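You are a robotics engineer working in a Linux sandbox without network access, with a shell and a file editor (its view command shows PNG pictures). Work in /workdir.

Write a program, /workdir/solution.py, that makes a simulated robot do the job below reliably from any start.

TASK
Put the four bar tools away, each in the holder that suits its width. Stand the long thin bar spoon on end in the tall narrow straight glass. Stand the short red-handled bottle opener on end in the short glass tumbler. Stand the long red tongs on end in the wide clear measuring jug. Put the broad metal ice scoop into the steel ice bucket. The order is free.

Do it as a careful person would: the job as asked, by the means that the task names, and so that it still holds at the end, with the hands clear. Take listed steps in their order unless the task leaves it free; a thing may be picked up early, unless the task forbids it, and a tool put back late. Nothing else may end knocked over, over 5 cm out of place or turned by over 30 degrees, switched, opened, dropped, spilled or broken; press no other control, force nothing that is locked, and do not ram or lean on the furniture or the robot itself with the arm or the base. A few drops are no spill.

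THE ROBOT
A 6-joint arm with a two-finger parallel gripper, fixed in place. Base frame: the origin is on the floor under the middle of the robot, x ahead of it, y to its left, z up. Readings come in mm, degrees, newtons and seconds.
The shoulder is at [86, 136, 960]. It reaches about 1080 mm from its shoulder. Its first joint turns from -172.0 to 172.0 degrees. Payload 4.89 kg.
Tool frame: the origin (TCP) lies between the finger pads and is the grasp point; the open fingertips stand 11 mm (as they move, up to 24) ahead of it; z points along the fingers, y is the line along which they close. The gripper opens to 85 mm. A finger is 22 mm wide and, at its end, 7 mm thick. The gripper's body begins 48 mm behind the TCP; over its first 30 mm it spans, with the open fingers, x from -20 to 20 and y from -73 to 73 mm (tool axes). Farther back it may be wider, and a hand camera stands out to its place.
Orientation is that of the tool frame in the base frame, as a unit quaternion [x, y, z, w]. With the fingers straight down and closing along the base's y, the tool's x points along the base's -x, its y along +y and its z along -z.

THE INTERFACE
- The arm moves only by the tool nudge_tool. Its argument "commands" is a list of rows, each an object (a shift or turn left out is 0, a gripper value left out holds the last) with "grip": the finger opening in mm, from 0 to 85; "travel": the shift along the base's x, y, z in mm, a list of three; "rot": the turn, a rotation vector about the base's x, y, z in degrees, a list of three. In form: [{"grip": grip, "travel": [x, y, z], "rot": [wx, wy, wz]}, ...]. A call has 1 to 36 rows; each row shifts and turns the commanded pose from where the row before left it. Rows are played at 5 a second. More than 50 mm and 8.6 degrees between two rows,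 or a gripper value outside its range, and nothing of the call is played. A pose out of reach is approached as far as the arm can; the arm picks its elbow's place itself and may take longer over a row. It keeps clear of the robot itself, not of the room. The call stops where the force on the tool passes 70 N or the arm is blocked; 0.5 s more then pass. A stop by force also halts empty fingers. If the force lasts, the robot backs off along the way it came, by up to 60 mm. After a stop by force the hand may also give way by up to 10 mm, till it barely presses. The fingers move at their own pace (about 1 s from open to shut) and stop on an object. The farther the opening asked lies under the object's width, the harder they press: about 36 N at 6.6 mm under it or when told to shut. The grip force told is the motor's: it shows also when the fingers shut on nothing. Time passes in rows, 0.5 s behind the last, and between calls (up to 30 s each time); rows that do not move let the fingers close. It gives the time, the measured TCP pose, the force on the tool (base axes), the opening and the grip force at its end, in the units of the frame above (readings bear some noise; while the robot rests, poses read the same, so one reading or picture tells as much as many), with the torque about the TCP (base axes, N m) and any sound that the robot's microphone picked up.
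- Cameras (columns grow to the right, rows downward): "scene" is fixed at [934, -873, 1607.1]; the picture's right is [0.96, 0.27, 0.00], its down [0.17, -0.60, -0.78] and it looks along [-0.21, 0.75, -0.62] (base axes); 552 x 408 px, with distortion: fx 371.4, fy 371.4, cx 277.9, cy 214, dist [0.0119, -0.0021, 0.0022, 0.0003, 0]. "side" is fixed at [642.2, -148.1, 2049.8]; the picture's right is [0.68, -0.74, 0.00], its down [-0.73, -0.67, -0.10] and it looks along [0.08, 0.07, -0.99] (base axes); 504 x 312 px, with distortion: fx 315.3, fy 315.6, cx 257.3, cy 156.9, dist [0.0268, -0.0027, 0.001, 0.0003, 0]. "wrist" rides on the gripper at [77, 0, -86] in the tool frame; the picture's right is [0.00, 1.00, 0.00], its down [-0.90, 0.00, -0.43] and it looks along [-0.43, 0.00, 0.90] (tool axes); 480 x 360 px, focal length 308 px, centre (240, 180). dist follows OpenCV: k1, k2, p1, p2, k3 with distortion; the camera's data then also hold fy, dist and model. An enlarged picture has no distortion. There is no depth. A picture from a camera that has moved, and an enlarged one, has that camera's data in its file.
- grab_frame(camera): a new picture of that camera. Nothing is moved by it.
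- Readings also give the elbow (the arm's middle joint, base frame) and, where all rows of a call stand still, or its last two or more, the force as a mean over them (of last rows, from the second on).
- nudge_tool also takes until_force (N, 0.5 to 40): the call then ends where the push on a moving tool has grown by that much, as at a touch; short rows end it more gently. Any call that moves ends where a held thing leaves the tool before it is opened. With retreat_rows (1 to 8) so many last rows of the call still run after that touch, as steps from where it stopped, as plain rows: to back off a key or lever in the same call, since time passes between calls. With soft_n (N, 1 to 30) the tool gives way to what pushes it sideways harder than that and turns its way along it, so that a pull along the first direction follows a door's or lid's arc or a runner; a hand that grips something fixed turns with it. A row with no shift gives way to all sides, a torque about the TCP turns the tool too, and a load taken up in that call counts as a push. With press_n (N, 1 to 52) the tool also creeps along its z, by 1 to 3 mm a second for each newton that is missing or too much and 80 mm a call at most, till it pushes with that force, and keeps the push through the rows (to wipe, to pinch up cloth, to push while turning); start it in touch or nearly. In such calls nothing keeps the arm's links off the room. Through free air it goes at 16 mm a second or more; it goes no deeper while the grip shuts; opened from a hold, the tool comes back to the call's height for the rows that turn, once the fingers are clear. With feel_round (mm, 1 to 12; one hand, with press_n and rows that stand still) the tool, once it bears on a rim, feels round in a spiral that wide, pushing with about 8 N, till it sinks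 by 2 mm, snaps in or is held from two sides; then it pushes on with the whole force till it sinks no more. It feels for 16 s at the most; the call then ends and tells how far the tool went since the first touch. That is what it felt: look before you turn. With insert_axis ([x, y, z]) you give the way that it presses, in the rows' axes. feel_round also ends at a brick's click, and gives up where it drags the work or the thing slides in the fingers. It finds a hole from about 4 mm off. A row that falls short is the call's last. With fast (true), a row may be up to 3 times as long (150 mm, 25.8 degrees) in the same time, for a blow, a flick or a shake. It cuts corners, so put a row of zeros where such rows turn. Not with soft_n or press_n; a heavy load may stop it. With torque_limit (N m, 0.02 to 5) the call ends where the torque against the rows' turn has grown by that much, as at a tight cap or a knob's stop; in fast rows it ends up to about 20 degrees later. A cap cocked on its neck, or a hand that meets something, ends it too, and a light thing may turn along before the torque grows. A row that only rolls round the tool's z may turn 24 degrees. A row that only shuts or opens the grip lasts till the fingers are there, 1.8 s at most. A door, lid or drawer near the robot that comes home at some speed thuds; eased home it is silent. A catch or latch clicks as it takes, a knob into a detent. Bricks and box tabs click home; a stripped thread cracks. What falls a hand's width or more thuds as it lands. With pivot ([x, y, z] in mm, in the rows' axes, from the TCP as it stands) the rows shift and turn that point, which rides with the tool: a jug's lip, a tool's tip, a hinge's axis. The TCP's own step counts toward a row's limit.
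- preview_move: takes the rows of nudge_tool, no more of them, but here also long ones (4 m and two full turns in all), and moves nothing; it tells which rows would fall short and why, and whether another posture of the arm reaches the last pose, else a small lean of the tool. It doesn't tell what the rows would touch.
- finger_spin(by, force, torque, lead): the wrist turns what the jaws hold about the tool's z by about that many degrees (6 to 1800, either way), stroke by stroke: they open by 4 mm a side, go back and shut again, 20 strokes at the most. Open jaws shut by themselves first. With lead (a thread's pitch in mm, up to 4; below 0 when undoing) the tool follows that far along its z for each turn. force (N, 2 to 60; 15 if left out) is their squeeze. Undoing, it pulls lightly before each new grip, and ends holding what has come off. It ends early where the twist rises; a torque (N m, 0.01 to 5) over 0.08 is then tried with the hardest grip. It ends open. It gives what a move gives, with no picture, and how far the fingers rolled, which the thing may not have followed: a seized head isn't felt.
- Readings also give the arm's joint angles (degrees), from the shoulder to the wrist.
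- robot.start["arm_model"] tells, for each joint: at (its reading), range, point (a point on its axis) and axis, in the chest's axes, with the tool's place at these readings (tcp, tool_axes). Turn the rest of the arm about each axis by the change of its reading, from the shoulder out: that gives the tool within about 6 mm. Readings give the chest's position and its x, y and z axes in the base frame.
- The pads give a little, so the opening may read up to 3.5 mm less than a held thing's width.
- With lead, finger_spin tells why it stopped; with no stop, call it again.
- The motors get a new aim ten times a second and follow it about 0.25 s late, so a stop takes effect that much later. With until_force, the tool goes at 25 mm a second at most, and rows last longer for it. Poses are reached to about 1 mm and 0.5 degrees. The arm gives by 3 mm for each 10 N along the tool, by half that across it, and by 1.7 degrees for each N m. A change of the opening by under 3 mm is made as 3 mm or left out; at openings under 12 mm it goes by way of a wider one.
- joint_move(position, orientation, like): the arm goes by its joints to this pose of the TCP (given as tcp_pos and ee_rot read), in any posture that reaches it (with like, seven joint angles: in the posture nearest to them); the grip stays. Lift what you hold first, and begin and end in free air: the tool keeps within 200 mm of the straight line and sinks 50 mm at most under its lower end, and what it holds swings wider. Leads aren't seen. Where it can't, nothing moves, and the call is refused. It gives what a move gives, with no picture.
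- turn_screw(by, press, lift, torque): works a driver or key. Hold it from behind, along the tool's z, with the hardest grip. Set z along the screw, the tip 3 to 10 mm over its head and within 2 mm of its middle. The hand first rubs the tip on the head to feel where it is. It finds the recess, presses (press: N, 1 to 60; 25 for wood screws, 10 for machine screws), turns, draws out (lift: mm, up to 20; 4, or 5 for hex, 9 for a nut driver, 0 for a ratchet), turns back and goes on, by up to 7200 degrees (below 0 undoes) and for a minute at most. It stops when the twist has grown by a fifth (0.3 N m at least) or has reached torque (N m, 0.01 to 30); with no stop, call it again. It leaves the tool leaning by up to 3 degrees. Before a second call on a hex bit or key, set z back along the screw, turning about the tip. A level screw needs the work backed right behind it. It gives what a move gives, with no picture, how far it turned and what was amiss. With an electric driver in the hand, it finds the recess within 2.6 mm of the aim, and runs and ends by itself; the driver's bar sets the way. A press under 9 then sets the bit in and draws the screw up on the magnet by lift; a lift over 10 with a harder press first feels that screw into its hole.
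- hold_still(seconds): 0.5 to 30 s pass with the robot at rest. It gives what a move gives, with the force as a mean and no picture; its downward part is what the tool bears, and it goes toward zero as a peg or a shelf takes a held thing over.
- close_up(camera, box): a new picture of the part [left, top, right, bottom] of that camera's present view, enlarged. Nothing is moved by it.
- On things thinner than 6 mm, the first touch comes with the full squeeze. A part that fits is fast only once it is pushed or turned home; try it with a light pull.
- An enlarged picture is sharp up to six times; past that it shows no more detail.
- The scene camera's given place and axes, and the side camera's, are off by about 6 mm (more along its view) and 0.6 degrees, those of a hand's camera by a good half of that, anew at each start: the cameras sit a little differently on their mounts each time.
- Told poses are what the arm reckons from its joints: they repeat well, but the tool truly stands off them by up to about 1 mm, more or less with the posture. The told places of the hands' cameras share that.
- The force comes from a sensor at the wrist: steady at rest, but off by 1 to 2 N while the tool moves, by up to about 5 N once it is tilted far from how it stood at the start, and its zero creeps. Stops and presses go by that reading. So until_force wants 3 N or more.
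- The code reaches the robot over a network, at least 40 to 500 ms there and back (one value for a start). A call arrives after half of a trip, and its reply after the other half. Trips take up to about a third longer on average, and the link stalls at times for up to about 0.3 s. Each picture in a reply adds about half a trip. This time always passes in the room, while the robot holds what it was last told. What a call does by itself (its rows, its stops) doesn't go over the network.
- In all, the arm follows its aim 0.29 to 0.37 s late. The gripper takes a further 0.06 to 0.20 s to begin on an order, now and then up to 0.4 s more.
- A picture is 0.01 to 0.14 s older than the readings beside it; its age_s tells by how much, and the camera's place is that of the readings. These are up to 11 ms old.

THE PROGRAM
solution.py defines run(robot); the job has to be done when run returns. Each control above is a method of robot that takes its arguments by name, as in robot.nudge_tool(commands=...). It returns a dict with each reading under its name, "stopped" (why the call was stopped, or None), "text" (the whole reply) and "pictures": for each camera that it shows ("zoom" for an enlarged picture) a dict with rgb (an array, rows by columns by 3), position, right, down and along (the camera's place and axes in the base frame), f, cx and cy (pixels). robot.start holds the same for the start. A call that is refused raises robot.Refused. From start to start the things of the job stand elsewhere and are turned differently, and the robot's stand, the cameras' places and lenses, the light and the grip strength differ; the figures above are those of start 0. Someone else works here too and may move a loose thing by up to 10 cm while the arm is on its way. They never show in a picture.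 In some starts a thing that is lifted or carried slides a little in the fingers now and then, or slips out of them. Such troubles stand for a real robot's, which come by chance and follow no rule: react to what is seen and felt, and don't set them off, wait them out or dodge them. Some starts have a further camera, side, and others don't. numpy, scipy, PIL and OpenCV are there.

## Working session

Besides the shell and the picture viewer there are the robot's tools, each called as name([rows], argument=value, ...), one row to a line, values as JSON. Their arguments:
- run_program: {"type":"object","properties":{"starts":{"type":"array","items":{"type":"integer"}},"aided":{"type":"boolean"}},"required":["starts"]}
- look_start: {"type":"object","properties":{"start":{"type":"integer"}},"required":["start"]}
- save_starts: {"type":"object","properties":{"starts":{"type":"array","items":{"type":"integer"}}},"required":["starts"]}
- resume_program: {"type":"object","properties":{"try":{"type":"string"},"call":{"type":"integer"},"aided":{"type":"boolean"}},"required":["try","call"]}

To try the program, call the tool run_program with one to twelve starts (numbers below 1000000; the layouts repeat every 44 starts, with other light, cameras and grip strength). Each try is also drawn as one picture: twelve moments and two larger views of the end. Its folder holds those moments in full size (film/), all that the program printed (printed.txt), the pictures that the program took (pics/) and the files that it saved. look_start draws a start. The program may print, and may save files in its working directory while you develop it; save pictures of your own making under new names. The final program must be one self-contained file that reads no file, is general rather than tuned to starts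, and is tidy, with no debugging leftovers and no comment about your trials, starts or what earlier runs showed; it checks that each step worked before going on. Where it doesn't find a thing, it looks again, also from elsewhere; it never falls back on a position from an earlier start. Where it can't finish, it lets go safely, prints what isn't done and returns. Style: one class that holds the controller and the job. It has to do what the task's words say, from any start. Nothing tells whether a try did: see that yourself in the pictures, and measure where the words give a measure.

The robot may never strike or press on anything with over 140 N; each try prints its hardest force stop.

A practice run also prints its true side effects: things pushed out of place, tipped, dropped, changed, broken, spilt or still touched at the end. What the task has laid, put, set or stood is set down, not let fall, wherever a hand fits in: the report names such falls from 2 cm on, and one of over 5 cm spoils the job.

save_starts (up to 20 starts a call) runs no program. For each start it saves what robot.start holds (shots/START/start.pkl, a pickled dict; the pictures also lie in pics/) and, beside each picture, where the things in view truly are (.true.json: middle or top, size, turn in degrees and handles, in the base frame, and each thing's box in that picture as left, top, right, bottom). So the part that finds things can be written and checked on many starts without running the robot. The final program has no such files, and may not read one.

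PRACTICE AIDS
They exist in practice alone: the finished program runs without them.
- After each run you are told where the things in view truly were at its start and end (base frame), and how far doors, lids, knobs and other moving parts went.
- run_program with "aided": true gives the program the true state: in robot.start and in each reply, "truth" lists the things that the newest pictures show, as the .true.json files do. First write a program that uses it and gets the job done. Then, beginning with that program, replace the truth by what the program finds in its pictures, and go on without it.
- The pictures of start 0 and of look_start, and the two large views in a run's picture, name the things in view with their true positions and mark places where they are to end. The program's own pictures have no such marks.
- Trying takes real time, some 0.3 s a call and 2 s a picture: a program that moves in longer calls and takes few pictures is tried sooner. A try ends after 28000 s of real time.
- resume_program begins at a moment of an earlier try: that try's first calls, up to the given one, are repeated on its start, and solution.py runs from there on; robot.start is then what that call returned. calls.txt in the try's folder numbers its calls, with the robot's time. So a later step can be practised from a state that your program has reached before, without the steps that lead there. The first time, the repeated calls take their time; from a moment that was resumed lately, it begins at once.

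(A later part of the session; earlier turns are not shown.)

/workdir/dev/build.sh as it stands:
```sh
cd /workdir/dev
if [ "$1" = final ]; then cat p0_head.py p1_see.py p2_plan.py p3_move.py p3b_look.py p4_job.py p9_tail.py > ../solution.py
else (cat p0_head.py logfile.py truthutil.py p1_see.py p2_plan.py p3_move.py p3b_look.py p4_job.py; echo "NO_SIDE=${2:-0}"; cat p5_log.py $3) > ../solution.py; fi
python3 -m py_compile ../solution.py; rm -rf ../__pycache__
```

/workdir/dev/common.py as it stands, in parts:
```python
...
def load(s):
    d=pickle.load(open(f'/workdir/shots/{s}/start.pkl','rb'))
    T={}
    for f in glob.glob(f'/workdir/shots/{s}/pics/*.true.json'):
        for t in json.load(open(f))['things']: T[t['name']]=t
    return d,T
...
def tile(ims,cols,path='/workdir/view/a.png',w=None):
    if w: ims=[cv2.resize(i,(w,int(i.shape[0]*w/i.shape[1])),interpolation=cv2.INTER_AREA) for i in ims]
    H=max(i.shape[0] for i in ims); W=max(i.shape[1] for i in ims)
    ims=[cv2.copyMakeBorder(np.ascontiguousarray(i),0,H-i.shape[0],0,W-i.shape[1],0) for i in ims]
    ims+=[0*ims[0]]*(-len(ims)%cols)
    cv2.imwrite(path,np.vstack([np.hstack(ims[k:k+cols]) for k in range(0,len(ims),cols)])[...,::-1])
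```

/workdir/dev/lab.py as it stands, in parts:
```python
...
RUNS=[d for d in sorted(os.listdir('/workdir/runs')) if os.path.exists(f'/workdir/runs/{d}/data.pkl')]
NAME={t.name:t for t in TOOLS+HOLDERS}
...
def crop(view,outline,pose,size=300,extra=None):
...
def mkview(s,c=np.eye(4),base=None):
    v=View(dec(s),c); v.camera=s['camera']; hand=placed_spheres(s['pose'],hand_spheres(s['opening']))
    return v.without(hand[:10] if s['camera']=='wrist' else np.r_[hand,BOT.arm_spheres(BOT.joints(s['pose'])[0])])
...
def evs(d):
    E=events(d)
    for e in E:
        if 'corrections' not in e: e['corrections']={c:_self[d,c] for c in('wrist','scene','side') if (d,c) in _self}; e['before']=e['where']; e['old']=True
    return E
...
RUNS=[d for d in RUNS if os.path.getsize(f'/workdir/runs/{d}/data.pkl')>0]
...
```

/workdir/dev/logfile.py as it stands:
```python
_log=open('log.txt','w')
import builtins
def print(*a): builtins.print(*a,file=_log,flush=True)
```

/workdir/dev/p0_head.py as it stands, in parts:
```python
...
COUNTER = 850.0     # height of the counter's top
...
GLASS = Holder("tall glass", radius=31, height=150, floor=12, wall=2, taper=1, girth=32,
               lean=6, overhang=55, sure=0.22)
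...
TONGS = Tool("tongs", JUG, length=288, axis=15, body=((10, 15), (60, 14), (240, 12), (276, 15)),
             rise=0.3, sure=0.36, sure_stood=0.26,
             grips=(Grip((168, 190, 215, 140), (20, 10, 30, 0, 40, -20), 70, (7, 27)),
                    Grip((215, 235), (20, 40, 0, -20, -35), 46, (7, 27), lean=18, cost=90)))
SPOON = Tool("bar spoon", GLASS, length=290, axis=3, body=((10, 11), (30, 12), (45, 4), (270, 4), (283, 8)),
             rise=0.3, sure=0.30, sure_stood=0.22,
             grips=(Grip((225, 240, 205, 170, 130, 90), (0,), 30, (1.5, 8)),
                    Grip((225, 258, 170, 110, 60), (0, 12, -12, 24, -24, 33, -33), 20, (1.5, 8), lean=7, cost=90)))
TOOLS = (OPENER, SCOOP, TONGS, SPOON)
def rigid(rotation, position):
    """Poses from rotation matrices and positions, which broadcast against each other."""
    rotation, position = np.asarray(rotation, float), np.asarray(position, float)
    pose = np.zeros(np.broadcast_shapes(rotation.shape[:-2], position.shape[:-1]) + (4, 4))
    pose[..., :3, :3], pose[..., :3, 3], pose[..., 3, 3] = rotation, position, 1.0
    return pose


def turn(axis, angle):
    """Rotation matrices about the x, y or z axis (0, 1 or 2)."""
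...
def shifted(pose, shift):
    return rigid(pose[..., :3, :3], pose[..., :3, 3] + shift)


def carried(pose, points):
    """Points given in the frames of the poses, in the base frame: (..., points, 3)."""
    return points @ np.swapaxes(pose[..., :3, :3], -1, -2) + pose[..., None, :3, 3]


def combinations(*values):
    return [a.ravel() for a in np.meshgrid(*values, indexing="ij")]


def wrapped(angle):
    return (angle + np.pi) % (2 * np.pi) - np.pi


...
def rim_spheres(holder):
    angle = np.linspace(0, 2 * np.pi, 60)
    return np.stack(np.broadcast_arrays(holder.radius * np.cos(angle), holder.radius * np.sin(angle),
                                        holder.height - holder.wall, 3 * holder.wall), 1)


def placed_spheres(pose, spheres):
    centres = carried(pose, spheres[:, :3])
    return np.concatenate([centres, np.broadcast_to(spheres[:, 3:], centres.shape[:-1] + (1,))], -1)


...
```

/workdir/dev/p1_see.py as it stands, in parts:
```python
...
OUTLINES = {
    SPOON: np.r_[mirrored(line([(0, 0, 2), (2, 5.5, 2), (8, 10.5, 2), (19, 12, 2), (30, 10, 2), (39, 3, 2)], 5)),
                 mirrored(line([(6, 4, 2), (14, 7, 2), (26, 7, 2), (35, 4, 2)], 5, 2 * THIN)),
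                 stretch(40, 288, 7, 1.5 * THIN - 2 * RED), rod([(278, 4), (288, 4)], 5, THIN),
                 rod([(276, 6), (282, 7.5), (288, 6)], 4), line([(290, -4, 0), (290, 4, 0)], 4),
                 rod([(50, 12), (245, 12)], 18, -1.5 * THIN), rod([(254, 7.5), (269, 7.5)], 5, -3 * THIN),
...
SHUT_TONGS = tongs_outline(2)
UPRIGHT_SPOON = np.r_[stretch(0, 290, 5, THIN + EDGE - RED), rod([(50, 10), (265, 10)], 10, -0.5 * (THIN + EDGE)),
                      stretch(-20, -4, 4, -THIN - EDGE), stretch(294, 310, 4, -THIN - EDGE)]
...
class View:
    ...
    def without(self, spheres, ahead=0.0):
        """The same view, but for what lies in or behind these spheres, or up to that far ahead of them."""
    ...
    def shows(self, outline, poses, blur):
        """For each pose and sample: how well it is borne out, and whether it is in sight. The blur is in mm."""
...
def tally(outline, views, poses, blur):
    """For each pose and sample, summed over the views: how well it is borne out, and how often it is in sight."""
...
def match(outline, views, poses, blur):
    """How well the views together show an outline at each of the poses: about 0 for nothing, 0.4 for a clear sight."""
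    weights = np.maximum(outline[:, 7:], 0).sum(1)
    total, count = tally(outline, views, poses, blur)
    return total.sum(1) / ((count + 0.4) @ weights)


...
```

```bash
cd /workdir/dev; cat h_data.py; echo ----; cat h_test.py; echo ----; cat x_swing.py; cat two.sh; nproc
```

```text
from lab import *
def true_held(e):
    hand=e['shots'][0]['pose']; T=e['truth']['ice scoop']
    obs=carried(np.linalg.inv(hand),np.array([T['centre'],T['handles'][0]])); nom=carried(e['in_hand'],np.array([[109,-2,-3.5],[175,0,-1.]]))
    a=lambda p: np.arctan2((p[0]-p[1])[0],(p[0]-p[1])[2])
    s=wrapped(a(obs)-a(nom)); R=turn(1,s); t=(obs.mean(0)-R@nom.mean(0))*[1,0,1]
    return rigid(R,t)@e['in_hand'],s
if __name__=='__main__':
    D=[]
    for d in [r for r in RUNS if r[:3]>='011' and r[:3] not in('019','020')]:
        n=0; last=None
        for e in evs(d):
            if e['tag']=='held' and e['tool']=='ice scoop':
                hand=e['shots'][0]['pose']; ih,s=true_held(e)
                if (hand@ih)[2,3]<1030 and abs(s)<.15: continue
                if last is not None and np.abs(hand-last).max()<15 and d[:3]!='021': continue
                last=hand
                D.append(dict(run=d,t=e['t'],shots=e['shots'][-3:] if d[:3]>='018' else e['shots'][-2:],corrections=e['corrections'],in_hand=e['in_hand'],true=ih,swing=s,hand=hand,bucket=e['where']['ice bucket']))
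    pickle.dump(D,open('held.pkl','wb')); print(len(D),np.round(np.degrees([x['swing'] for x in D])).astype(int))
    ims=[]
    for x in [x for x in D if abs(x['swing'])>.17 and x['run'][:3]=='021'][:8]:
        for s in x['shots']:
            v=mkview(s,x['corrections'][s['camera']])
            if s['camera']=='wrist':
                im=v.rgb.copy(); draw(v,OUTLINES[SCOOP],x['hand']@x['true'],im); ims.append(cv2.resize(im[:,60:420],(260,260),interpolation=cv2.INTER_AREA))
            else: ims.append(crop(v,OUTLINES[SCOOP],x['hand']@x['true'],260))
    tile(ims,6,'/tmp/m.png')
----
from lab import *
D=pickle.load(open('held.pkl','rb'))
back=[(129,0,5),(129,36,5),(129,35,-2),(129,27,-16),(129,13,-25),(129,0,-27)]
lip=[(0,0,-21),(1.5,11,-20),(7,21,-17),(14,29,-11),(26,35,-4),(40,37,1),(56,37.5,4),(129,36,5)]
belly=line([(20,0,9),(129,0,9)],7,EDGE,36.0)
handle=rod([(140,7),(147,7),(200,11),(212,9.5)],10)
O={'old':OUTLINES[SCOOP],
   'edge':np.r_[mirrored(np.r_[line(back,4),line(lip,8)]),belly,handle],
   'edge2':np.r_[mirrored(np.r_[line(back,4),line(lip,12)]),belly*np.r_[np.ones(7),.5,1,1],handle[:,:]*np.r_[np.ones(7),.5,1,1]]}
def held2(outline,views,hand,in_hand,k,roll):
    axis=in_hand[:3,0]; pivot=in_hand[:3,3]-axis*(axis@in_hand[:3,3])
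    def slid(n):
        swing,along,across,r=np.moveaxis(n,-1,0)
        shift=along[...,None]*axis+across.clip(-15,15)[...,None]*np.cross(axis,(0,1,0))
        return hand@rigid(turn(1,swing),pivot+shift)@shifted(in_hand,-pivot)@rigid(turn(0,r),np.zeros(3))
    def doubt(n): return k*(0.08*np.tanh(np.abs(n)@(2.0,0.02,0.04,1.0))+0.12*np.abs(n[:,0]))
    starts=np.transpose(combinations(np.radians(np.arange(-75,76,1.5)),np.arange(-24,25,6),(-5,0,5),(0,)))
    near,far=(fit(outline,views,slid,some,(1/219,1,1,roll),doubt=doubt) for some in (np.zeros((1,4)),starts))
    return near,far
if __name__=='__main__':
  res={}
  for i,x in enumerate(D):
    if i%2!=int(sys.argv[1]): continue
    V={s['camera']:mkview(s,x['corrections'][s['camera']]) for s in x['shots']}
    V={c:(v if c=='wrist' else v.without(placed_spheres(x['bucket'],rim_spheres(BUCKET)),400)) for c,v in V.items()}
    for on in O:
      for cams in (('scene',),('scene','wrist'),('scene','side','wrist')):
        if not all(c in V for c in cams): continue
        for k in (0.3,):
            near,far=held2(O[on],[V[c] for c in cams],x['hand'],x['in_hand'],k,0.03)
            err=lambda P: np.linalg.norm((P-x['hand']@x['true'])[:3,3])
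            res[i,on,cams,k]=(near[1],err(near[0]),far[1],err(far[0]),err(x['hand']@x['in_hand']))
  pickle.dump(res,open(f'/tmp/h{sys.argv[1]}.pkl','wb'))
----

class Swinger(Logged):
    flip=0
    def grasps(self,tool,grip):
        g,c=BarTidier.grasps(tool,grip)
        return g,c+300*((g[:,0,0]<0)==bool(self.flip))
    def run(self):
        self.survey(); done=set()
        for k in range(5):
            self.flip=1 if 0 in done else 0
            if len(done)==2: return
            try:
                self.pick(SCOOP)
                first=self.in_hand; now=first
                hover,final,cost=self.plan_stand(self.held,self.grip,self.in_hand)
                if cost==np.inf: done.add(self.flip); raise Setback('no stand')
                spot=np.r_[np.clip(middle(SCOOP,self.taken_from)[:2],(560,0),(620,300)),COUNTER+30]
                self.travel(self.plan_halt(hover)); self.watch_held_tool()
                for a in np.radians((14,14,14)):
                    upright=hover@first; upright[:3,3]=spot
                    self.in_hand=now; P=upright@np.linalg.inv(now)
                    self.travel(P); self.slide(shifted(P,-60*UP),3.,until_force=14.)
                    s=np.sign(first[0,0])*-1
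                    self.slide(self.pose@rigid(turn(1,s*a),np.zeros(3)))
                    now=rigid(turn(1,-s*a),np.zeros(3))@now; self.in_hand=now
                    self.slide(shifted(self.pose,40*UP),10.)
                    self.in_hand=first; H=self.plan_halt(hover); self.in_hand=now; self.travel(H)
                    self.in_hand=first; self.watch_held_tool()
                done.add(self.flip)
                self.travel(shifted(self.taken_at,180*UP)); self.slide(shifted(self.taken_at,50*UP),8.)
                self.lay_down(self.taken_at); self.survey()
            except Setback as e:
                print('Setback',e)
                try: self.get_clear(); self.survey()
                except Setback as e: print('Setback',e); return
                if SCOOP not in self.where: return
def run(robot):
    Swinger(robot).run()
export OMP_NUM_THREADS=1; f=$1; shift; (python3 $f 0 "$@" > /tmp/a0.txt 2>&1 &  python3 $f 1 "$@" > /tmp/a1.txt 2>&1; wait); cat /tmp/a0.txt /tmp/a1.txt
2
```

```bash
cd /workdir/dev; sh build.sh dev 0; cat sum.sh short.sh; cat truthutil.py
```

```text
for d in "$@"; do echo "## $d: $(grep -E '^# .* survey' $d/log.txt | head -1 | cut -d'|' -f1 | cut -d' ' -f5-) ... $(grep -E '^# .* survey' $d/log.txt | tail -1 | cut -d'|' -f1 | grep -oE ':in' | wc -l) in, t=$(grep -E '^# ' $d/log.txt | tail -1 | cut -d' ' -f2)"; grep -E 'Setback|Not done' $d/log.txt | tr '\n' ' ' | cut -c1-600; echo; done | grep -v '^$'
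sed -e 's/: the force on the tool changed by as much as was asked; the commanded pose now lies on the row.s line, as far along as the tool got//' -e "s/{'until_force': \(.\).0}/UF\1/" "$@"
def true_pose(thing,t):
    a=np.radians(t['yaw']); d=np.array([np.cos(a),np.sin(a)]); c=np.array(t['centre'][:2]); e=np.array([d[1],-d[0]])
    if thing in HOLDERS: return posed(thing,resting(thing,*(c-(15*d if thing is JUG else 0)),a))
    if thing is SCOOP: return posed(thing,resting(thing,*c,a))
    if thing is TONGS: c=c-10*d+14.5*e*np.cos(np.radians(t['tilt']))
    return posed(thing,resting(thing,*c,a+np.pi))
```

run_program(starts=[210], aided=true)

```text
start 210: the program ran to its end; ended at 495 s after 233 calls; force stops 0; side effects: none; picture: runs/025_start210/film.png
truly, at the start (base frame, mm): bar spoon middle [622.0, -343.0, 854.0], turned 74.0 degrees; tall glass middle [906.0, -388.0, 925.0], turned 15.0 degrees; bottle opener middle [475.0, 41.0, 862.0], turned -105.0 degrees; tumbler middle [722.0, -116.0, 896.0], turned 98.0 degrees; tongs middle [648.0, 128.0, 865.0], turned 77.0 degrees; measuring jug middle [871.0, 50.0, 922.0], turned 175.0 degrees; ice scoop middle [707.0, 463.0, 871.0], turned -84.0 degrees; ice bucket middle [890.0, 451.0, 945.0], turned 83.0 degrees
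truly, at the end (base frame, mm): bar spoon middle [872.0, -387.0, 994.0], turned 177.0 degrees; tall glass middle [906.0, -388.0, 925.0], turned 15.0 degrees; bottle opener middle [727.0, -122.0, 923.0], turned 128.0 degrees; tumbler middle [722.0, -116.0, 896.0], turned 98.0 degrees; tongs middle [842.0, 52.0, 988.0], turned -28.0 degrees; measuring jug middle [871.0, 50.0, 922.0], turned 175.0 degrees; ice scoop middle [860.0, 448.0, 949.0], turned -175.0 degrees; ice bucket middle [890.0, 451.0, 945.0], turned 83.0 degrees; ice bucket handle middle [953.0, 443.0, 1017.0], turned to 93.0 degrees (shut 93.0, open -93.0); gantry gin push bar middle [1073.0, 390.0, 1019.0], slid to -0.0 (shut 0.0, open 12.0); gantry whisky push bar middle [1073.0, 235.0, 1019.0], slid to -0.0 (shut 0.0, open 12.0)
truly, parts that move: ice bucket handle turns from 93 (shut) to -93 (open) degrees: 93 at the start, 93 to 93 on the way, 93 at the end; sugar syrup pump slides from 0 (shut) to 18 (open) mm: -0 at the start, -0 to -0 on the way, -0 at the end; lime cordial pump slides from 0 (shut) to 18 (open) mm: -0 at the start, -0 to -0 on the way, -0 at the end; gantry curacao push bar slides from 0 (shut) to 12 (open) mm: -0 at the start, -0 to -0 on the way, -0 at the end; gantry gin push bar slides from 0 (shut) to 12 (open) mm: -0 at the start, -0 to -0 on the way, -0 at the end; gantry whisky push bar slides from 0 (shut) to 12 (open) mm: -0 at the start, -0 to -0 on the way, -0 at the end; bar power switch turns from 0 (shut) to 90 (open) degrees: 90 at the start, 90 to 90 on the way, 90 at the end
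```

```bash
cd /workdir/dev; cp final_v2.py ../solution.py; L=../runs/025_start210/log.txt; n=$(grep -n "== bar spoon" $L | tail -1 | cut -d: -f1); sh short.sh $L | sed -n "$((n-8)),\$p" | grep -v "^  [0-9.]* [0-9]*r  p.* g85" | cut -c1-260; grep '^# .* survey' $L | head -1
```

```text
  364.1 3r  p[ 829.  424. 1184.] F[-0.5, -0.2, 0.2] g30.4 
  370.2 25r  p[ 640. -402.  978.] F[-0.4, -0.5, 0.7] g30.4 
# 370 pre spoon shift 3 err 3 | find_again(spoon) 0.33
  376.8 19r 5.0 p[ 639. -404.  883.] F[-0.4, -0.3, 0.5] g30.4 
  380.2 19r 4.0 p[ 639. -404.  874.] F[-0.6, -0.2, 0.4] g30.4 stopped in row 13: the force on the tool
# 380 landed spoon shift 1 err 2 | find_again(spoon) 0.35
  384.5 3r  p[ 639. -405.  875.] F[0.3, -0.1, 2.1] g4.0 
  386.5 5r  p[ 638. -404.  919.] F[-0.2, -0.3, -0.4] g4.0 
== bar spoon u 225.0 a 0.0 U lean -0.0 family 0 w 4.0
  392.5 24r  p[ 722. -385. 1251.] F[0.9, 2.1, -0.8] g4.0 
# 392 held spoon tip shift [-5.  0.  2.] holder 0 true c [142.  -2.   1.] h [185.  -2.  -0.] | find_again(glass) 0.55 find_held(spoon) 0.30
  397.2 6r  p[ 864. -385. 1248.] F[1.1, 2.6, -0.4] g4.0 
# 397 held spoon tip shift [-2.  0. 17.] holder 0 true c [140.  -1.   8.] h [183.  -2.   3.] | find_again(glass) 0.52 find_held(spoon) 0.30
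  401.2 3r  p[ 864. -385. 1247.] F[1.4, 2.3, -1.0] g4.0 
# 401 held spoon tip shift [-6.  0. 17.] holder 0 true c [137.  -1.  16.] h [180.  -1.   8.] | find_again(glass) 0.52 find_held(spoon) 0.32
  405.3 3r  p[ 861. -385. 1245.] F[1.0, 2.4, -1.0] g4.0 
# 405 held spoon tip shift [-4.  0. 14.] holder 0 true c [137.  -1.  23.] h [179.  -2.  13.] | find_again(glass) 0.50 find_held(spoon) 0.30
  408.7 1r  p[ 860. -386. 1246.] F[0.6, 2.2, -0.4] g4.0 
  415.9 31r 4.0 p[ 859. -385. 1090.] F[1.1, 2.1, -0.1] g4.0 
  419.1 22r 3.0 p[ 859. -385. 1077.] F[0.7, 2.5, 0.5] g4.0 stopped in row 12: the force on the tool
# 419 held spoon tip shift [-1.  0.  5.] holder 0 true c [136.  -2.  25.] h [178.  -2.  14.] | find_again(glass) 0.50 find_held(spoon) 0.35
  423.4 3r  p[ 859. -385. 1077.] F[0.6, 2.7, -0.1] g30.0 
  426.5 11r  p[ 759. -384. 1096.] F[1.2, 2.4, -0.3] g30.0 
# 426 after spoon True | find_leaning(spoon) 0.27
# 494 survey None glass:3 mbler:4 g jug:3 ucket:4 pener:in scoop:in tongs:in spoon:in mem304 cpu71 | find_again(glass) 0.39 find_again(mbler) 0.37 find_again(g jug) 0.39 find_again(ucket) 0.33 find_leaning(tongs) 0.48 find_leaning(scoop) 0.44 find_leaning(pene
# 51 survey None glass:4 mbler:3 g jug:2 ucket:3 pener:2 scoop:5 tongs:5 spoon:1 mem304 cpu24 | find(glass) 0.44 find(mbler) 0.45 find(g jug) 0.47 find(ucket) 0.34 find(pener) 0.60 find(scoop) 0.41 find(tongs) 0.64 find(spoon) 0.43 find(glass) 0.45 find(mbler) 0.48 find(g jug) 0.50 find(ucket) 0.35 find(tongs) 0.66 find(scoop) 0.41 find(pener) 0.62 find(spoon) 0.44
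```

```bash
cd /workdir/dev; cat > s_look.py <<'EOF'
from lab import *
E=[e for e in evs('025_start210') if e['tag']=='held' and e['tool']=='bar spoon']
ih0=E[0]['in_hand']; print(np.round(ih0,2))
axis=ih0[:3,0]; pivot=ih0[:3,3]-axis*(axis@ih0[:3,3])
ims=[]
for e in E:
    S=e['shots'][-3:]; hand=S[0]['pose']; T=e['truth']['bar spoon']
    print('t',e['t'],'true in hand',carried(np.linalg.inv(hand),np.array([T['centre'],T['handles'][0]])).round())
    sw=np.radians(np.arange(-20,21,2)); P=hand@rigid(turn(1,sw),pivot)@shifted(ih0,-pivot)
    V={s['camera']:mkview(s,e['corrections'][s['camera']]) for s in S}
    for c,v in V.items():
        if c!='wrist': V[c]=v=v.without(placed_spheres(e['where']['tall glass'],rim_spheres(GLASS)),400)
        print(f'{c:6}',' '.join(f'{x*100:3.0f}' for x in match(UPRIGHT_SPOON,[v],P,1.6)),' seen',int(v.shows(UPRIGHT_SPOON,P[10:11],1.6)[1].sum()))
    print('joint ',' '.join(f'{x*100:3.0f}' for x in match(UPRIGHT_SPOON,[V['scene'],V['wrist']],P,1.6)))
    for c in('scene','side'):
        v=V[c]; w=copy.copy(v); w.rgb=np.where((v.depth<9e3)[...,None],v.rgb*0.75+[40,0,0],v.rgb).astype(np.uint8)
        ims.append(crop(w,UPRIGHT_SPOON[:58:4],P[10],300,[(UPRIGHT_SPOON[:58:4],hand@e['in_hand'],(255,0,0))]))
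tile(ims[0::2]+ims[1::2],5,'/tmp/m.png')
EOF
python3 s_look.py; rm -rf __pycache__
```

```text
[[-1.0000e+00  0.0000e+00  0.0000e+00  2.2503e+02]
 [ 0.0000e+00  1.0000e+00 -1.0000e-02  0.0000e+00]
 [-0.0000e+00 -1.0000e-02 -1.0000e+00  2.2260e+01]
 [ 0.0000e+00  0.0000e+00  0.0000e+00  1.0000e+00]]
t 392.5 true in hand [[79. -2. 21.]
 [36. -2. 21.]]
scene    3   3   3   4   3   4   5   5   8  15  27  17  10   8  17  11   3   2  -2  -4  -1  seen 71
side     3   2   3   5   4   4   5   5   8  19  30  23   5   2   2   2   2   3   2   3   3  seen 100
wrist   23  22  21  22  21  21  20  19  18  17  16  16  14  14  14  14  14  14  15  15  17  seen 39
joint   14  13  13  14  13  14  14  13  15  20  29  21  15  14  22  17  11  11   9   8  11
t 397.2 true in hand [[80. -2. 20.]
 [36. -2. 21.]]
scene    6   8   9  12   9   7   8  19  21  12  10   9  10  14  16  14   9   4   6   7   5  seen 36
side     3   3   2   4   5   8   7   8  11  14  17  15   7   3   4   3   3   2   3   3   2  seen 86
wrist   23  22  22  22  22  22  21  20  19  18  17  15  14  14  14  14  15  15  16  18  18  seen 38
joint   16  17  18  20  19  19  18  26  27  21  19  17  17  20  21  19  17  14  15  17  15
t 401.2 true in hand [[79. -1. 21.]
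 [36. -1. 21.]]
scene    9  12   8   8  10  18  14  14  10  11  13  15  14  14  10   5   8   8   6   7   7  seen 37
side     2   3   5   8   6   7   8   7   8  11  15  14   5   2   2   2   2   2   1   2   3  seen 83
wrist   24  23  23  23  23  23  22  21  20  19  17  17  15  15  15  15  15  16  16  17  19  seen 39
joint   19  21  19  19  22  28  25  24  21  21  21  22  20  20  17  14  16  16  15  15  16
t 405.3 true in hand [[79. -1. 20.]
 [36. -2. 21.]]
scene    4   3  12  11   6   6   8  11  14  15  16  15   8  12  12  11   9   9  10   8   8  seen 33
side     8   4   5   5   7   7   8   7   6   9  19  18   6   2   1   0   1   1   3   3   1  seen 91
wrist   23  23  22  22  22  21  21  20  19  19  18  19  18  18  17  15  15  16  16  17  19  seen 39
joint   17  16  24  23  20  20  22  22  23  24  24  23  19  21  20  18  16  16  16  16  17
t 419.1 true in hand [[81. -2. 21.]
 [38. -2. 21.]]
scene    5   6  25  15  11  11  13  16  13  10   8   9   8   8   9  10   9   9   8   9   8  seen 33
side     5   4   4   5   8   6   7   8  12  11  17  13   5   1   0   3   4   3   4  14  23  seen 72
wrist   21  20  20  20  20  20  19  18  17  16  16  16  16  16  14  13  11  11  13  14  17  seen 39
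joint   17  17  30  24  22  22  23  23  21  19  17  18  16  16  15  15  13  13  14  15  16
```

View /tmp/m.png

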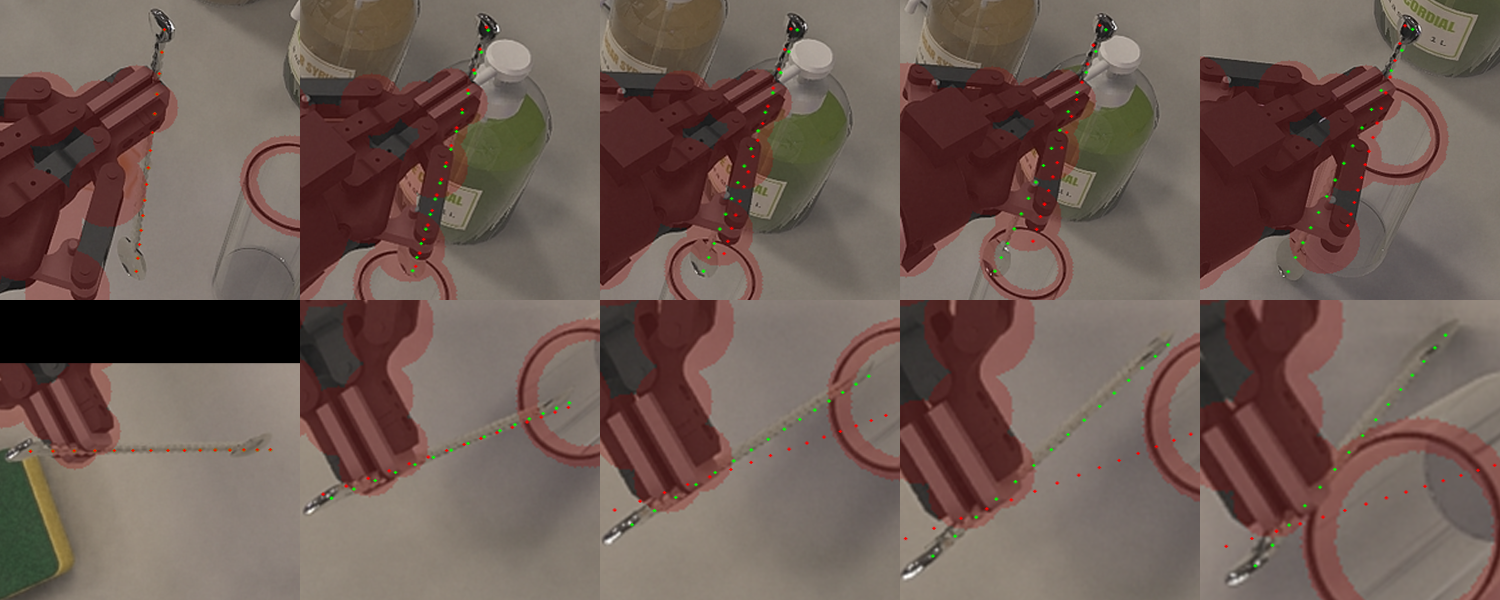

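```bash
cd /workdir/dev; cat > s_data.py <<'EOF'
from lab import *
raw=[]
for d in [r for r in RUNS if r[:3]>='008']:
    ih0=None; k=0
    try: E=evs(d)
    except Exception as ex: print(d,ex); continue
    for e in E:
        if e['tag']=='landed': ih0=None
        if e['tag']!='held' or e['tool'] not in e['truth'] or e.get('old'): continue
        if ih0 is None: ih0=e['in_hand']; k=0
        if d[:3] in('019','020'): continue
        hand=e['shots'][-1]['pose']; S=[s for s in e['shots'] if np.abs(s['pose']-hand).max()<1e-6]; T=e['truth'][e['tool']]
        if not T.get('handles'): continue
        obs=carried(np.linalg.inv(hand),np.array([T['centre'],T['handles'][0]]))
        raw.append(dict(run=d,t=e['t'],k=k,tool=e['tool'],shots=S,corrections=e['corrections'],ih0=ih0,prior=e['in_hand'],obs=obs,hand=hand,holder=e['where'][NAME[e['tool']].holder.name],where=e['where'])); k+=1
for t in TOOLS:
    X=[x for x in raw if x['tool']==t.name]
    loc=np.array([carried(np.linalg.inv(x['ih0']),x['obs']) for x in X]); nom=np.median(loc,0); print(t.name,len(X),nom.round(1).tolist())
    for x in X:
        n=carried(x['ih0'],nom); a=lambda p: np.arctan2((p[0]-p[1])[0],(p[0]-p[1])[2])
        s=wrapped(a(x['obs'])-a(n)); R=turn(1,s); x['true']=rigid(R,(x['obs'].mean(0)-R@n.mean(0))*[1,0,1])@x['ih0']; x['swing']=np.degrees(s)
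        x['moved']=np.linalg.norm((x['true']-x['ih0'])[:3,3]); x['low']=(x['hand']@x['true'])[2,3]<COUNTER+t.holder.height-20
    print('  moved',np.percentile([x['moved'] for x in X],[25,50,75,90]).round(), 'with wrist',sum(any(s['camera']=='wrist' for s in x['shots']) for x in X))
    print('  ',[(x['run'][:3]+x['run'][9:],x['k'],int(x['moved']),int(x['swing'])) for x in X if x['moved']>12 and x['run'][:3]!='021'])
pickle.dump(raw,open('heldall.pkl','wb'))
EOF
python3 s_data.py; rm -rf __pycache__; ls -la heldall.pkl; free -m | head -2
```

```text
bottle opener 99 [[67.9, 0.3, 0.3], [99.1, -0.1, -0.1]]
  moved [1. 3. 4. 8.] with wrist 24
   [('01531', 0, 18, 11), ('01531', 1, 17, 9), ('01838', 0, 18, -9), ('01838', 1, 15, -8)]
ice scoop 106 [[109.0, -3.0, -6.2], [174.4, -0.5, -2.6]]
  moved [ 2.  3. 15. 58.] with wrist 52
   [('01216', 0, 39, 12), ('01216', 1, 39, 12), ('01216', 2, 39, 11), ('01220', 0, 86, 26), ('01220', 1, 86, 26), ('01220', 2, 77, 23), ('01220', 3, 75, 23), ('0127', 0, 13, -3), ('0127', 1, 13, -3), ('01321', 0, 21, 6), ('01321', 1, 20, 6), ('01321', 2, 19, 6), ('01423', 0, 56, 16), ('01423', 1, 46, 14)]
tongs 87 [[135.4, 1.8, -0.4], [168.8, 12.2, -0.5]]
  moved [ 2.  3. 11. 15.] with wrist 27
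   [('01112', 0, 22, -7), ('01112', 1, 27, -8), ('01112', 2, 25, -8), ('01221', 0, 13, -3), ('01221', 1, 13, -3), ('01221', 2, 13, -3), ('0127', 2, 12, 4), ('01427', 0, 18, -5), ('01427', 1, 16, -4), ('01531', 1, 12, -4), ('01532', 0, 13, 5), ('018165', 0, 25, 8), ('018165', 1, 25, 8), ('018165', 2, 24, 8), ('01823', 2, 13, 3), ('01837', 1, 13, -3), ('01837', 2, 27, -8), ('025210', 2, 12, 2)]
bar spoon 174 [[144.5, -0.1, 0.4], [188.3, -0.1, -0.3]]
  moved [1. 2. 3. 6.] with wrist 28
   [('01112', 0, 29, -7), ('01112', 1, 30, -7), ('01112', 2, 28, -6), ('01220', 0, 12, -2), ('01220', 1, 12, -2), ('01220', 2, 14, -3), ('0127', 0, 47, -11), ('0127', 1, 45, -10), ('01430', 0, 16, -3), ('01430', 1, 19, -4), ('01430', 2, 18, -4), ('01531', 0, 13, -3), ('01531', 1, 12, -2)]
-rw-r--r-- 1 agent agent 261943211 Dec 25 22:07 heldall.pkl
               total        used        free      shared  buff/cache   available
Mem:            3984         521        1231          13        2482        3463
```

```bash
cd /workdir/dev; cat > s_grid.py <<'EOF'
from lab import *
D=pickle.load(open('heldall.pkl','rb')); part=int(sys.argv[1])
SW=np.radians(np.r_[np.arange(-75,-20,1.0),np.arange(-20,20,0.4),np.arange(20,75.1,1.0)]); AL=np.arange(-24,25,6); AC=np.arange(-6,7,2)
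out={}
for i,x in enumerate(D):
    if i%2!=part or x['tool']=='ice scoop': continue
    t=NAME[x['tool']]; ih=x['ih0']; axis=ih[:3,0]; pivot=ih[:3,3]-axis*(axis@ih[:3,3])
    s,a,c=combinations(SW,AL,AC); shift=a[:,None]*axis+c[:,None]*np.cross(axis,(0,1,0))
    L=rigid(turn(1,s),pivot+shift)@shifted(ih,-pivot); P=x['hand']@L
    O={SPOON:UPRIGHT_SPOON,TONGS:SHUT_TONGS}.get(t,OUTLINES[t]); w=np.maximum(O[:,7:],0).sum(1)
    r={}
    for sh in x['shots']:
        v=mkview(sh,x['corrections'][sh['camera']])
        if sh['camera']!='wrist': v=v.without(placed_spheres(x['holder'],rim_spheres(t.holder)),400)
        tot,cnt=tally(O,[v],P,1.6); r[sh['camera']]=(np.float16(tot.sum(1)/w.sum()),np.float16(cnt@w/w.sum()))
    d=(L-x['true'])[:,:3,3]; ax=x['true'][:3,0]; err=np.linalg.norm(d-np.outer(d@ax,ax),axis=1)
    out[i]=dict(r=r,err=np.float16(err),**{k:x[k] for k in('run','t','k','tool','moved','swing','low')})
pickle.dump(out,open(f'/tmp/g{part}.pkl','wb'))
EOF
time sh two.sh s_grid.py; rm -rf __pycache__; ls -la /tmp/g?.pkl
```

```text
-rw-r--r-- 1 agent agent 25074100 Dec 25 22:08 /tmp/g0.pkl
-rw-r--r-- 1 agent agent 24114877 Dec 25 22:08 /tmp/g1.pkl
real	0m41.855s
user	1m17.346s
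sys	0m1.346s
```

```bash
cd /workdir/dev; cat > s_rule.py <<'EOF'
import pickle,numpy as np
G={**pickle.load(open('/tmp/g0.pkl','rb')),**pickle.load(open('/tmp/g1.pkl','rb'))}
SW=np.radians(np.r_[np.arange(-75,-20,1.0),np.arange(-20,20,0.4),np.arange(20,75.1,1.0)]); AL=np.arange(-24,25,6); AC=np.arange(-6,7,2)
s,a,c=[v.ravel() for v in np.meshgrid(SW,AL,AC,indexing='ij')]
def doubt(s0): return 0.08*np.tanh(2*abs(s-s0)+.02*abs(a)+.04*abs(c))+0.12*abs(s-s0)
def score(g,cams,kind,off):
    R=[[np.float32(v) for v in g['r'][k]] for k in cams if k in g['r']]; T=sum(r[0] for r in R); C=sum(r[1] for r in R)
    return T/(C+.4) if kind=='mean' else (T-off*C)/1.4
def decide(g,S,s0,trust,margin):
    S=S-trust*doubt(s0); near=np.flatnonzero((abs(s-s0)<.012)&(abs(a)<7)&(abs(c)<3)); n=near[S[near].argmax()]; f=S.argmax()
    return float(g['err'][f if S[f]>S[n]+margin else n])
if __name__=='__main__':
  for tool in('bar spoon','bottle opener','tongs'):
    X=[g for g in G.values() if g['tool']==tool and not g['low']]
    vis=np.array([float(g['r']['scene'][1][g['err'].argmin()]) for g in X]); val=np.array([float(g['r']['scene'][0][g['err']<4].max()) if (g['err']<4).any() else 0 for g in X])
    print(tool,len(X),'visible',np.percentile(vis,[0,5,25,50,75]).round(2),'mean val',np.percentile(val/vis,[0,5,25,50,75]).round(2))
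    for cams in(('scene',),('scene','side'),('scene','wrist')):
      Y=[g for g in X if all(k in g['r'] for k in cams)]
      for kind,off,trust,margin in(('mean',0,1,.04),('sum',0,1,.04),('sum',.1,1,.04),('sum',.1,.5,.03),('sum',.18,.5,.03),('sum',.1,.3,.02)):
        line=f'  {"+".join(cams):12}{len(Y):4} {kind:4} {off:4} {trust:3} {margin:4}:'
        for ds in(0,(-4,4),(-9,9),(-20,20)):
            e=np.array([decide(g,score(g,cams,kind,off),np.radians(d+(g['swing'] if d else 0)),trust,margin) for g in Y for d in np.atleast_1d(ds)])
            line+=f'  | p90 {np.percentile(e,90):4.0f} >15:{(e>15).mean()*100:3.0f}% max {e.max():3.0f}'
        print(line)
EOF
time python3 s_rule.py
```

```text
bar spoon 98 visible [0.29 0.58 0.76 0.79 0.88] mean val [0.29 0.34 0.45 0.49 0.52]
  scene         98 mean    0   1 0.04:  | p90    6 >15:  2% max  38  | p90   10 >15:  5% max  56  | p90    9 >15:  5% max  56  | p90    9 >15:  6% max 194
  scene         98 sum     0   1 0.04:  | p90    5 >15:  1% max  48  | p90   10 >15:  4% max  38  | p90    9 >15:  4% max  56  | p90    9 >15:  5% max  83
  scene         98 sum   0.1   1 0.04:  | p90    6 >15:  1% max  20  | p90   10 >15:  4% max  38  | p90    9 >15:  5% max  40  | p90    9 >15:  6% max 194
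  scene         98 sum   0.1 0.5 0.03:  | p90    6 >15:  2% max  38  | p90    9 >15:  4% max  56  | p90    9 >15:  4% max  56  | p90    9 >15:  5% max 194
  scene         98 sum  0.18 0.5 0.03:  | p90    6 >15:  3% max 194  | p90   10 >15:  4% max  56  | p90    9 >15:  5% max 194  | p90    9 >15:  5% max 194
  scene         98 sum   0.1 0.3 0.02:  | p90    6 >15:  4% max 194  | p90    9 >15:  4% max 194  | p90    9 >15:  5% max 194  | p90    9 >15:  5% max 201
  scene+side    88 mean    0   1 0.04:  | p90    5 >15:  1% max  31  | p90    7 >15:  2% max  31  | p90    7 >15:  2% max  38  | p90    7 >15:  4% max 109
  scene+side    88 sum     0   1 0.04:  | p90    5 >15:  1% max  31  | p90    6 >15:  2% max  31  | p90    7 >15:  3% max 123  | p90    7 >15:  5% max 123
  scene+side    88 sum   0.1   1 0.04:  | p90    5 >15:  1% max  31  | p90    7 >15:  2% max  31  | p90    6 >15:  2% max  38  | p90    7 >15:  3% max 123
  scene+side    88 sum   0.1 0.5 0.03:  | p90    5 >15:  1% max  31  | p90    6 >15:  2% max  31  | p90    6 >15:  2% max 123  | p90    7 >15:  3% max 123
  scene+side    88 sum  0.18 0.5 0.03:  | p90    6 >15:  1% max  31  | p90    6 >15:  2% max  31  | p90    6 >15:  2% max  40  | p90    7 >15:  3% max 123
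  scene+side    88 sum   0.1 0.3 0.02:  | p90    5 >15:  1% max  31  | p90    6 >15:  2% max 123  | p90    6 >15:  3% max 123  | p90    6 >15:  3% max 123
  scene+wrist   19 mean    0   1 0.04:  | p90    9 >15: 11% max  38  | p90   20 >15: 21% max  38  | p90   35 >15: 24% max  52  | p90   77 >15: 39% max  88
  scene+wrist   19 sum     0   1 0.04:  | p90   13 >15: 11% max  48  | p90   38 >15: 16% max  80  | p90   41 >15: 18% max  80  | p90   79 >15: 32% max 208
  scene+wrist   19 sum   0.1   1 0.04:  | p90    9 >15: 11% max  38  | p90   17 >15: 13% max  38  | p90   37 >15: 18% max  56  | p90   78 >15: 26% max 163
  scene+wrist   19 sum   0.1 0.5 0.03:  | p90   27 >15: 16% max  56  | p90   28 >15: 16% max  56  | p90   50 >15: 24% max 163  | p90  163 >15: 26% max 208
  scene+wrist   19 sum  0.18 0.5 0.03:  | p90   24 >15: 16% max  56  | p90   26 >15: 16% max  56  | p90   37 >15: 18% max  56  | p90   44 >15: 21% max 189
  scene+wrist   19 sum   0.1 0.3 0.02:  | p90   96 >15: 21% max 208  | p90  171 >15: 26% max 208  | p90  171 >15: 29% max 208  | p90  206 >15: 29% max 208
bottle opener 61 visible [0.   0.39 0.64 0.72 0.8 ] mean val [0.38 0.45 0.53 0.58 0.67]
  scene         61 mean    0   1 0.04:  | p90    9 >15:  5% max  18  | p90    9 >15:  3% max  17  | p90   16 >15: 13% max  20  | p90   16 >15: 14% max  46
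  scene         61 sum     0   1 0.04:  | p90    9 >15:  5% max  17  | p90   10 >15:  3% max  17  | p90   18 >15: 21% max  21  | p90   41 >15: 25% max  45
  scene         61 sum   0.1   1 0.04:  | p90    9 >15:  5% max  19  | p90   10 >15:  2% max  17  | p90   17 >15: 22% max  21  | p90   41 >15: 25% max  44
  scene         61 sum   0.1 0.5 0.03:  | p90   10 >15:  7% max  18  | p90   10 >15:  2% max  17  | p90   16 >15: 12% max  20  | p90   16 >15: 13% max  43
  scene         61 sum  0.18 0.5 0.03:  | p90   10 >15:  7% max  18  | p90   10 >15:  2% max  17  | p90   16 >15: 11% max  20  | p90   16 >15: 11% max  43
  scene         61 sum   0.1 0.3 0.02:  | p90   10 >15:  8% max  18  | p90   10 >15:  4% max  17  | p90   14 >15: 10% max  20  | p90   14 >15: 10% max  43
  scene+side    49 mean    0   1 0.04:  | p90   10 >15:  6% max  19  | p90   11 >15:  2% max  15  | p90   17 >15: 18% max  21  | p90   22 >15: 17% max  44
  scene+side    49 sum     0   1 0.04:  | p90   11 >15:  6% max  19  | p90   11 >15:  3% max  16  | p90   17 >15: 17% max  28  | p90   33 >15: 19% max  75
  scene+side    49 sum   0.1   1 0.04:  | p90   11 >15:  6% max  19  | p90   11 >15:  2% max  16  | p90   17 >15: 19% max  20  | p90   39 >15: 18% max  45
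  scene+side    49 sum   0.1 0.5 0.03:  | p90   11 >15:  4% max  17  | p90   12 >15:  2% max  16  | p90   14 >15:  8% max  19  | p90   15 >15:  8% max  44
  scene+side    49 sum  0.18 0.5 0.03:  | p90   11 >15:  4% max  17  | p90   12 >15:  2% max  16  | p90   13 >15:  6% max  19  | p90   13 >15:  4% max  16
  scene+side    49 sum   0.1 0.3 0.02:  | p90   13 >15:  4% max  17  | p90   12 >15:  2% max  16  | p90   13 >15:  4% max  19  | p90   14 >15:  7% max  44
  scene+wrist   15 mean    0   1 0.04:  | p90    9 >15:  7% max  16  | p90    9 >15:  0% max   9  | p90   18 >15: 20% max  22  | p90   38 >15: 20% max  42
  scene+wrist   15 sum     0   1 0.04:  | p90    9 >15:  0% max  10  | p90    9 >15:  3% max  75  | p90   16 >15: 13% max  75  | p90   38 >15: 20% max  75
  scene+wrist   15 sum   0.1   1 0.04:  | p90   10 >15:  7% max  16  | p90    9 >15:  0% max  10  | p90   16 >15: 13% max  22  | p90   34 >15: 13% max  42
  scene+wrist   15 sum   0.1 0.5 0.03:  | p90    9 >15:  0% max  10  | p90   10 >15:  7% max  75  | p90   10 >15:  7% max  75  | p90   10 >15:  7% max  75
  scene+wrist   15 sum  0.18 0.5 0.03:  | p90    9 >15:  0% max  10  | p90    9 >15:  0% max  10  | p90    9 >15:  0% max  10  | p90   10 >15:  7% max  38
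  scene+wrist   15 sum   0.1 0.3 0.02:  | p90   10 >15:  7% max  75  | p90   10 >15:  7% max  75  | p90   10 >15:  7% max  75  | p90   10 >15:  7% max  75
tongs 52 visible [0.56 0.62 0.76 0.81 0.88] mean val [0.44 0.52 0.58 0.64 0.71]
  scene         52 mean    0   1 0.04:  | p90    5 >15:  0% max  12  | p90    8 >15:  0% max  12  | p90    5 >15:  0% max  14  | p90    5 >15:  0% max  14
  scene         52 sum     0   1 0.04:  | p90    5 >15:  0% max  12  | p90   10 >15:  0% max  13  | p90    5 >15:  1% max  32  | p90    5 >15:  0% max  14
  scene         52 sum   0.1   1 0.04:  | p90    5 >15:  0% max  12  | p90    9 >15:  0% max  13  | p90    5 >15:  0% max  14  | p90    5 >15:  0% max  14
  scene         52 sum   0.1 0.5 0.03:  | p90    4 >15:  0% max  13  | p90    8 >15:  0% max  13  | p90    5 >15:  0% max  14  | p90    5 >15:  0% max  14
  scene         52 sum  0.18 0.5 0.03:  | p90    5 >15:  0% max  12  | p90    8 >15:  0% max  12  | p90    5 >15:  0% max  14  | p90    5 >15:  0% max  14
  scene         52 sum   0.1 0.3 0.02:  | p90    5 >15:  0% max  13  | p90    5 >15:  0% max  13  | p90    5 >15:  0% max  13  | p90    5 >15:  0% max  13
  scene+side    42 mean    0   1 0.04:  | p90    5 >15:  0% max  12  | p90    9 >15:  0% max  14  | p90    5 >15:  0% max  12  | p90    5 >15:  0% max  12
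  scene+side    42 sum     0   1 0.04:  | p90    5 >15:  0% max  12  | p90    8 >15:  0% max  12  | p90    7 >15:  0% max  12  | p90    5 >15:  0% max  12
  scene+side    42 sum   0.1   1 0.04:  | p90    5 >15:  0% max  12  | p90    8 >15:  0% max  12  | p90    5 >15:  0% max  12  | p90    5 >15:  0% max  12
  scene+side    42 sum   0.1 0.5 0.03:  | p90    5 >15:  0% max  12  | p90    5 >15:  0% max  12  | p90    5 >15:  0% max  12  | p90    5 >15:  0% max  12
  scene+side    42 sum  0.18 0.5 0.03:  | p90    5 >15:  0% max  12  | p90    5 >15:  0% max  12  | p90    5 >15:  0% max  12  | p90    5 >15:  0% max  12
  scene+side    42 sum   0.1 0.3 0.02:  | p90    5 >15:  0% max  12  | p90    5 >15:  0% max  12  | p90    5 >15:  0% max  12  | p90    5 >15:  0% max  12
  scene+wrist   18 mean    0   1 0.04:  | p90    4 >15:  0% max  10  | p90    8 >15:  0% max  10  | p90    5 >15:  0% max  10  | p90    6 >15:  0% max  10
  scene+wrist   18 sum     0   1 0.04:  | p90    6 >15:  0% max  10  | p90    8 >15:  0% max  12  | p90    5 >15:  0% max   8  | p90    5 >15:  0% max   8
  scene+wrist   18 sum   0.1   1 0.04:  | p90    6 >15:  0% max  10  | p90    9 >15:  0% max  12  | p90    5 >15:  0% max   8  | p90    5 >15:  0% max   8
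  scene+wrist   18 sum   0.1 0.5 0.03:  | p90    4 >15:  0% max   8  | p90    7 >15:  0% max  12  | p90    5 >15:  0% max   8  | p90    5 >15:  0% max   8
  scene+wrist   18 sum  0.18 0.5 0.03:  | p90    4 >15:  0% max   8  | p90    7 >15:  0% max  11  | p90    5 >15:  0% max   8  | p90    5 >15:  0% max   8
  scene+wrist   18 sum   0.1 0.3 0.02:  | p90    4 >15:  0% max   8  | p90    6 >15:  0% max  12  | p90    5 >15:  0% max   8  | p90    5 >15:  0% max   7/workdir/dev/s_rule.py:16: RuntimeWarning: divide by zero encountered in divide
  print(tool,len(X),'visible',np.percentile(vis,[0,5,25,50,75]).round(2),'mean val',np.percentile(val/vis,[0,5,25,50,75]).round(2))

real	0m3.953s
user	0m3.911s
sys	0m0.041s
```

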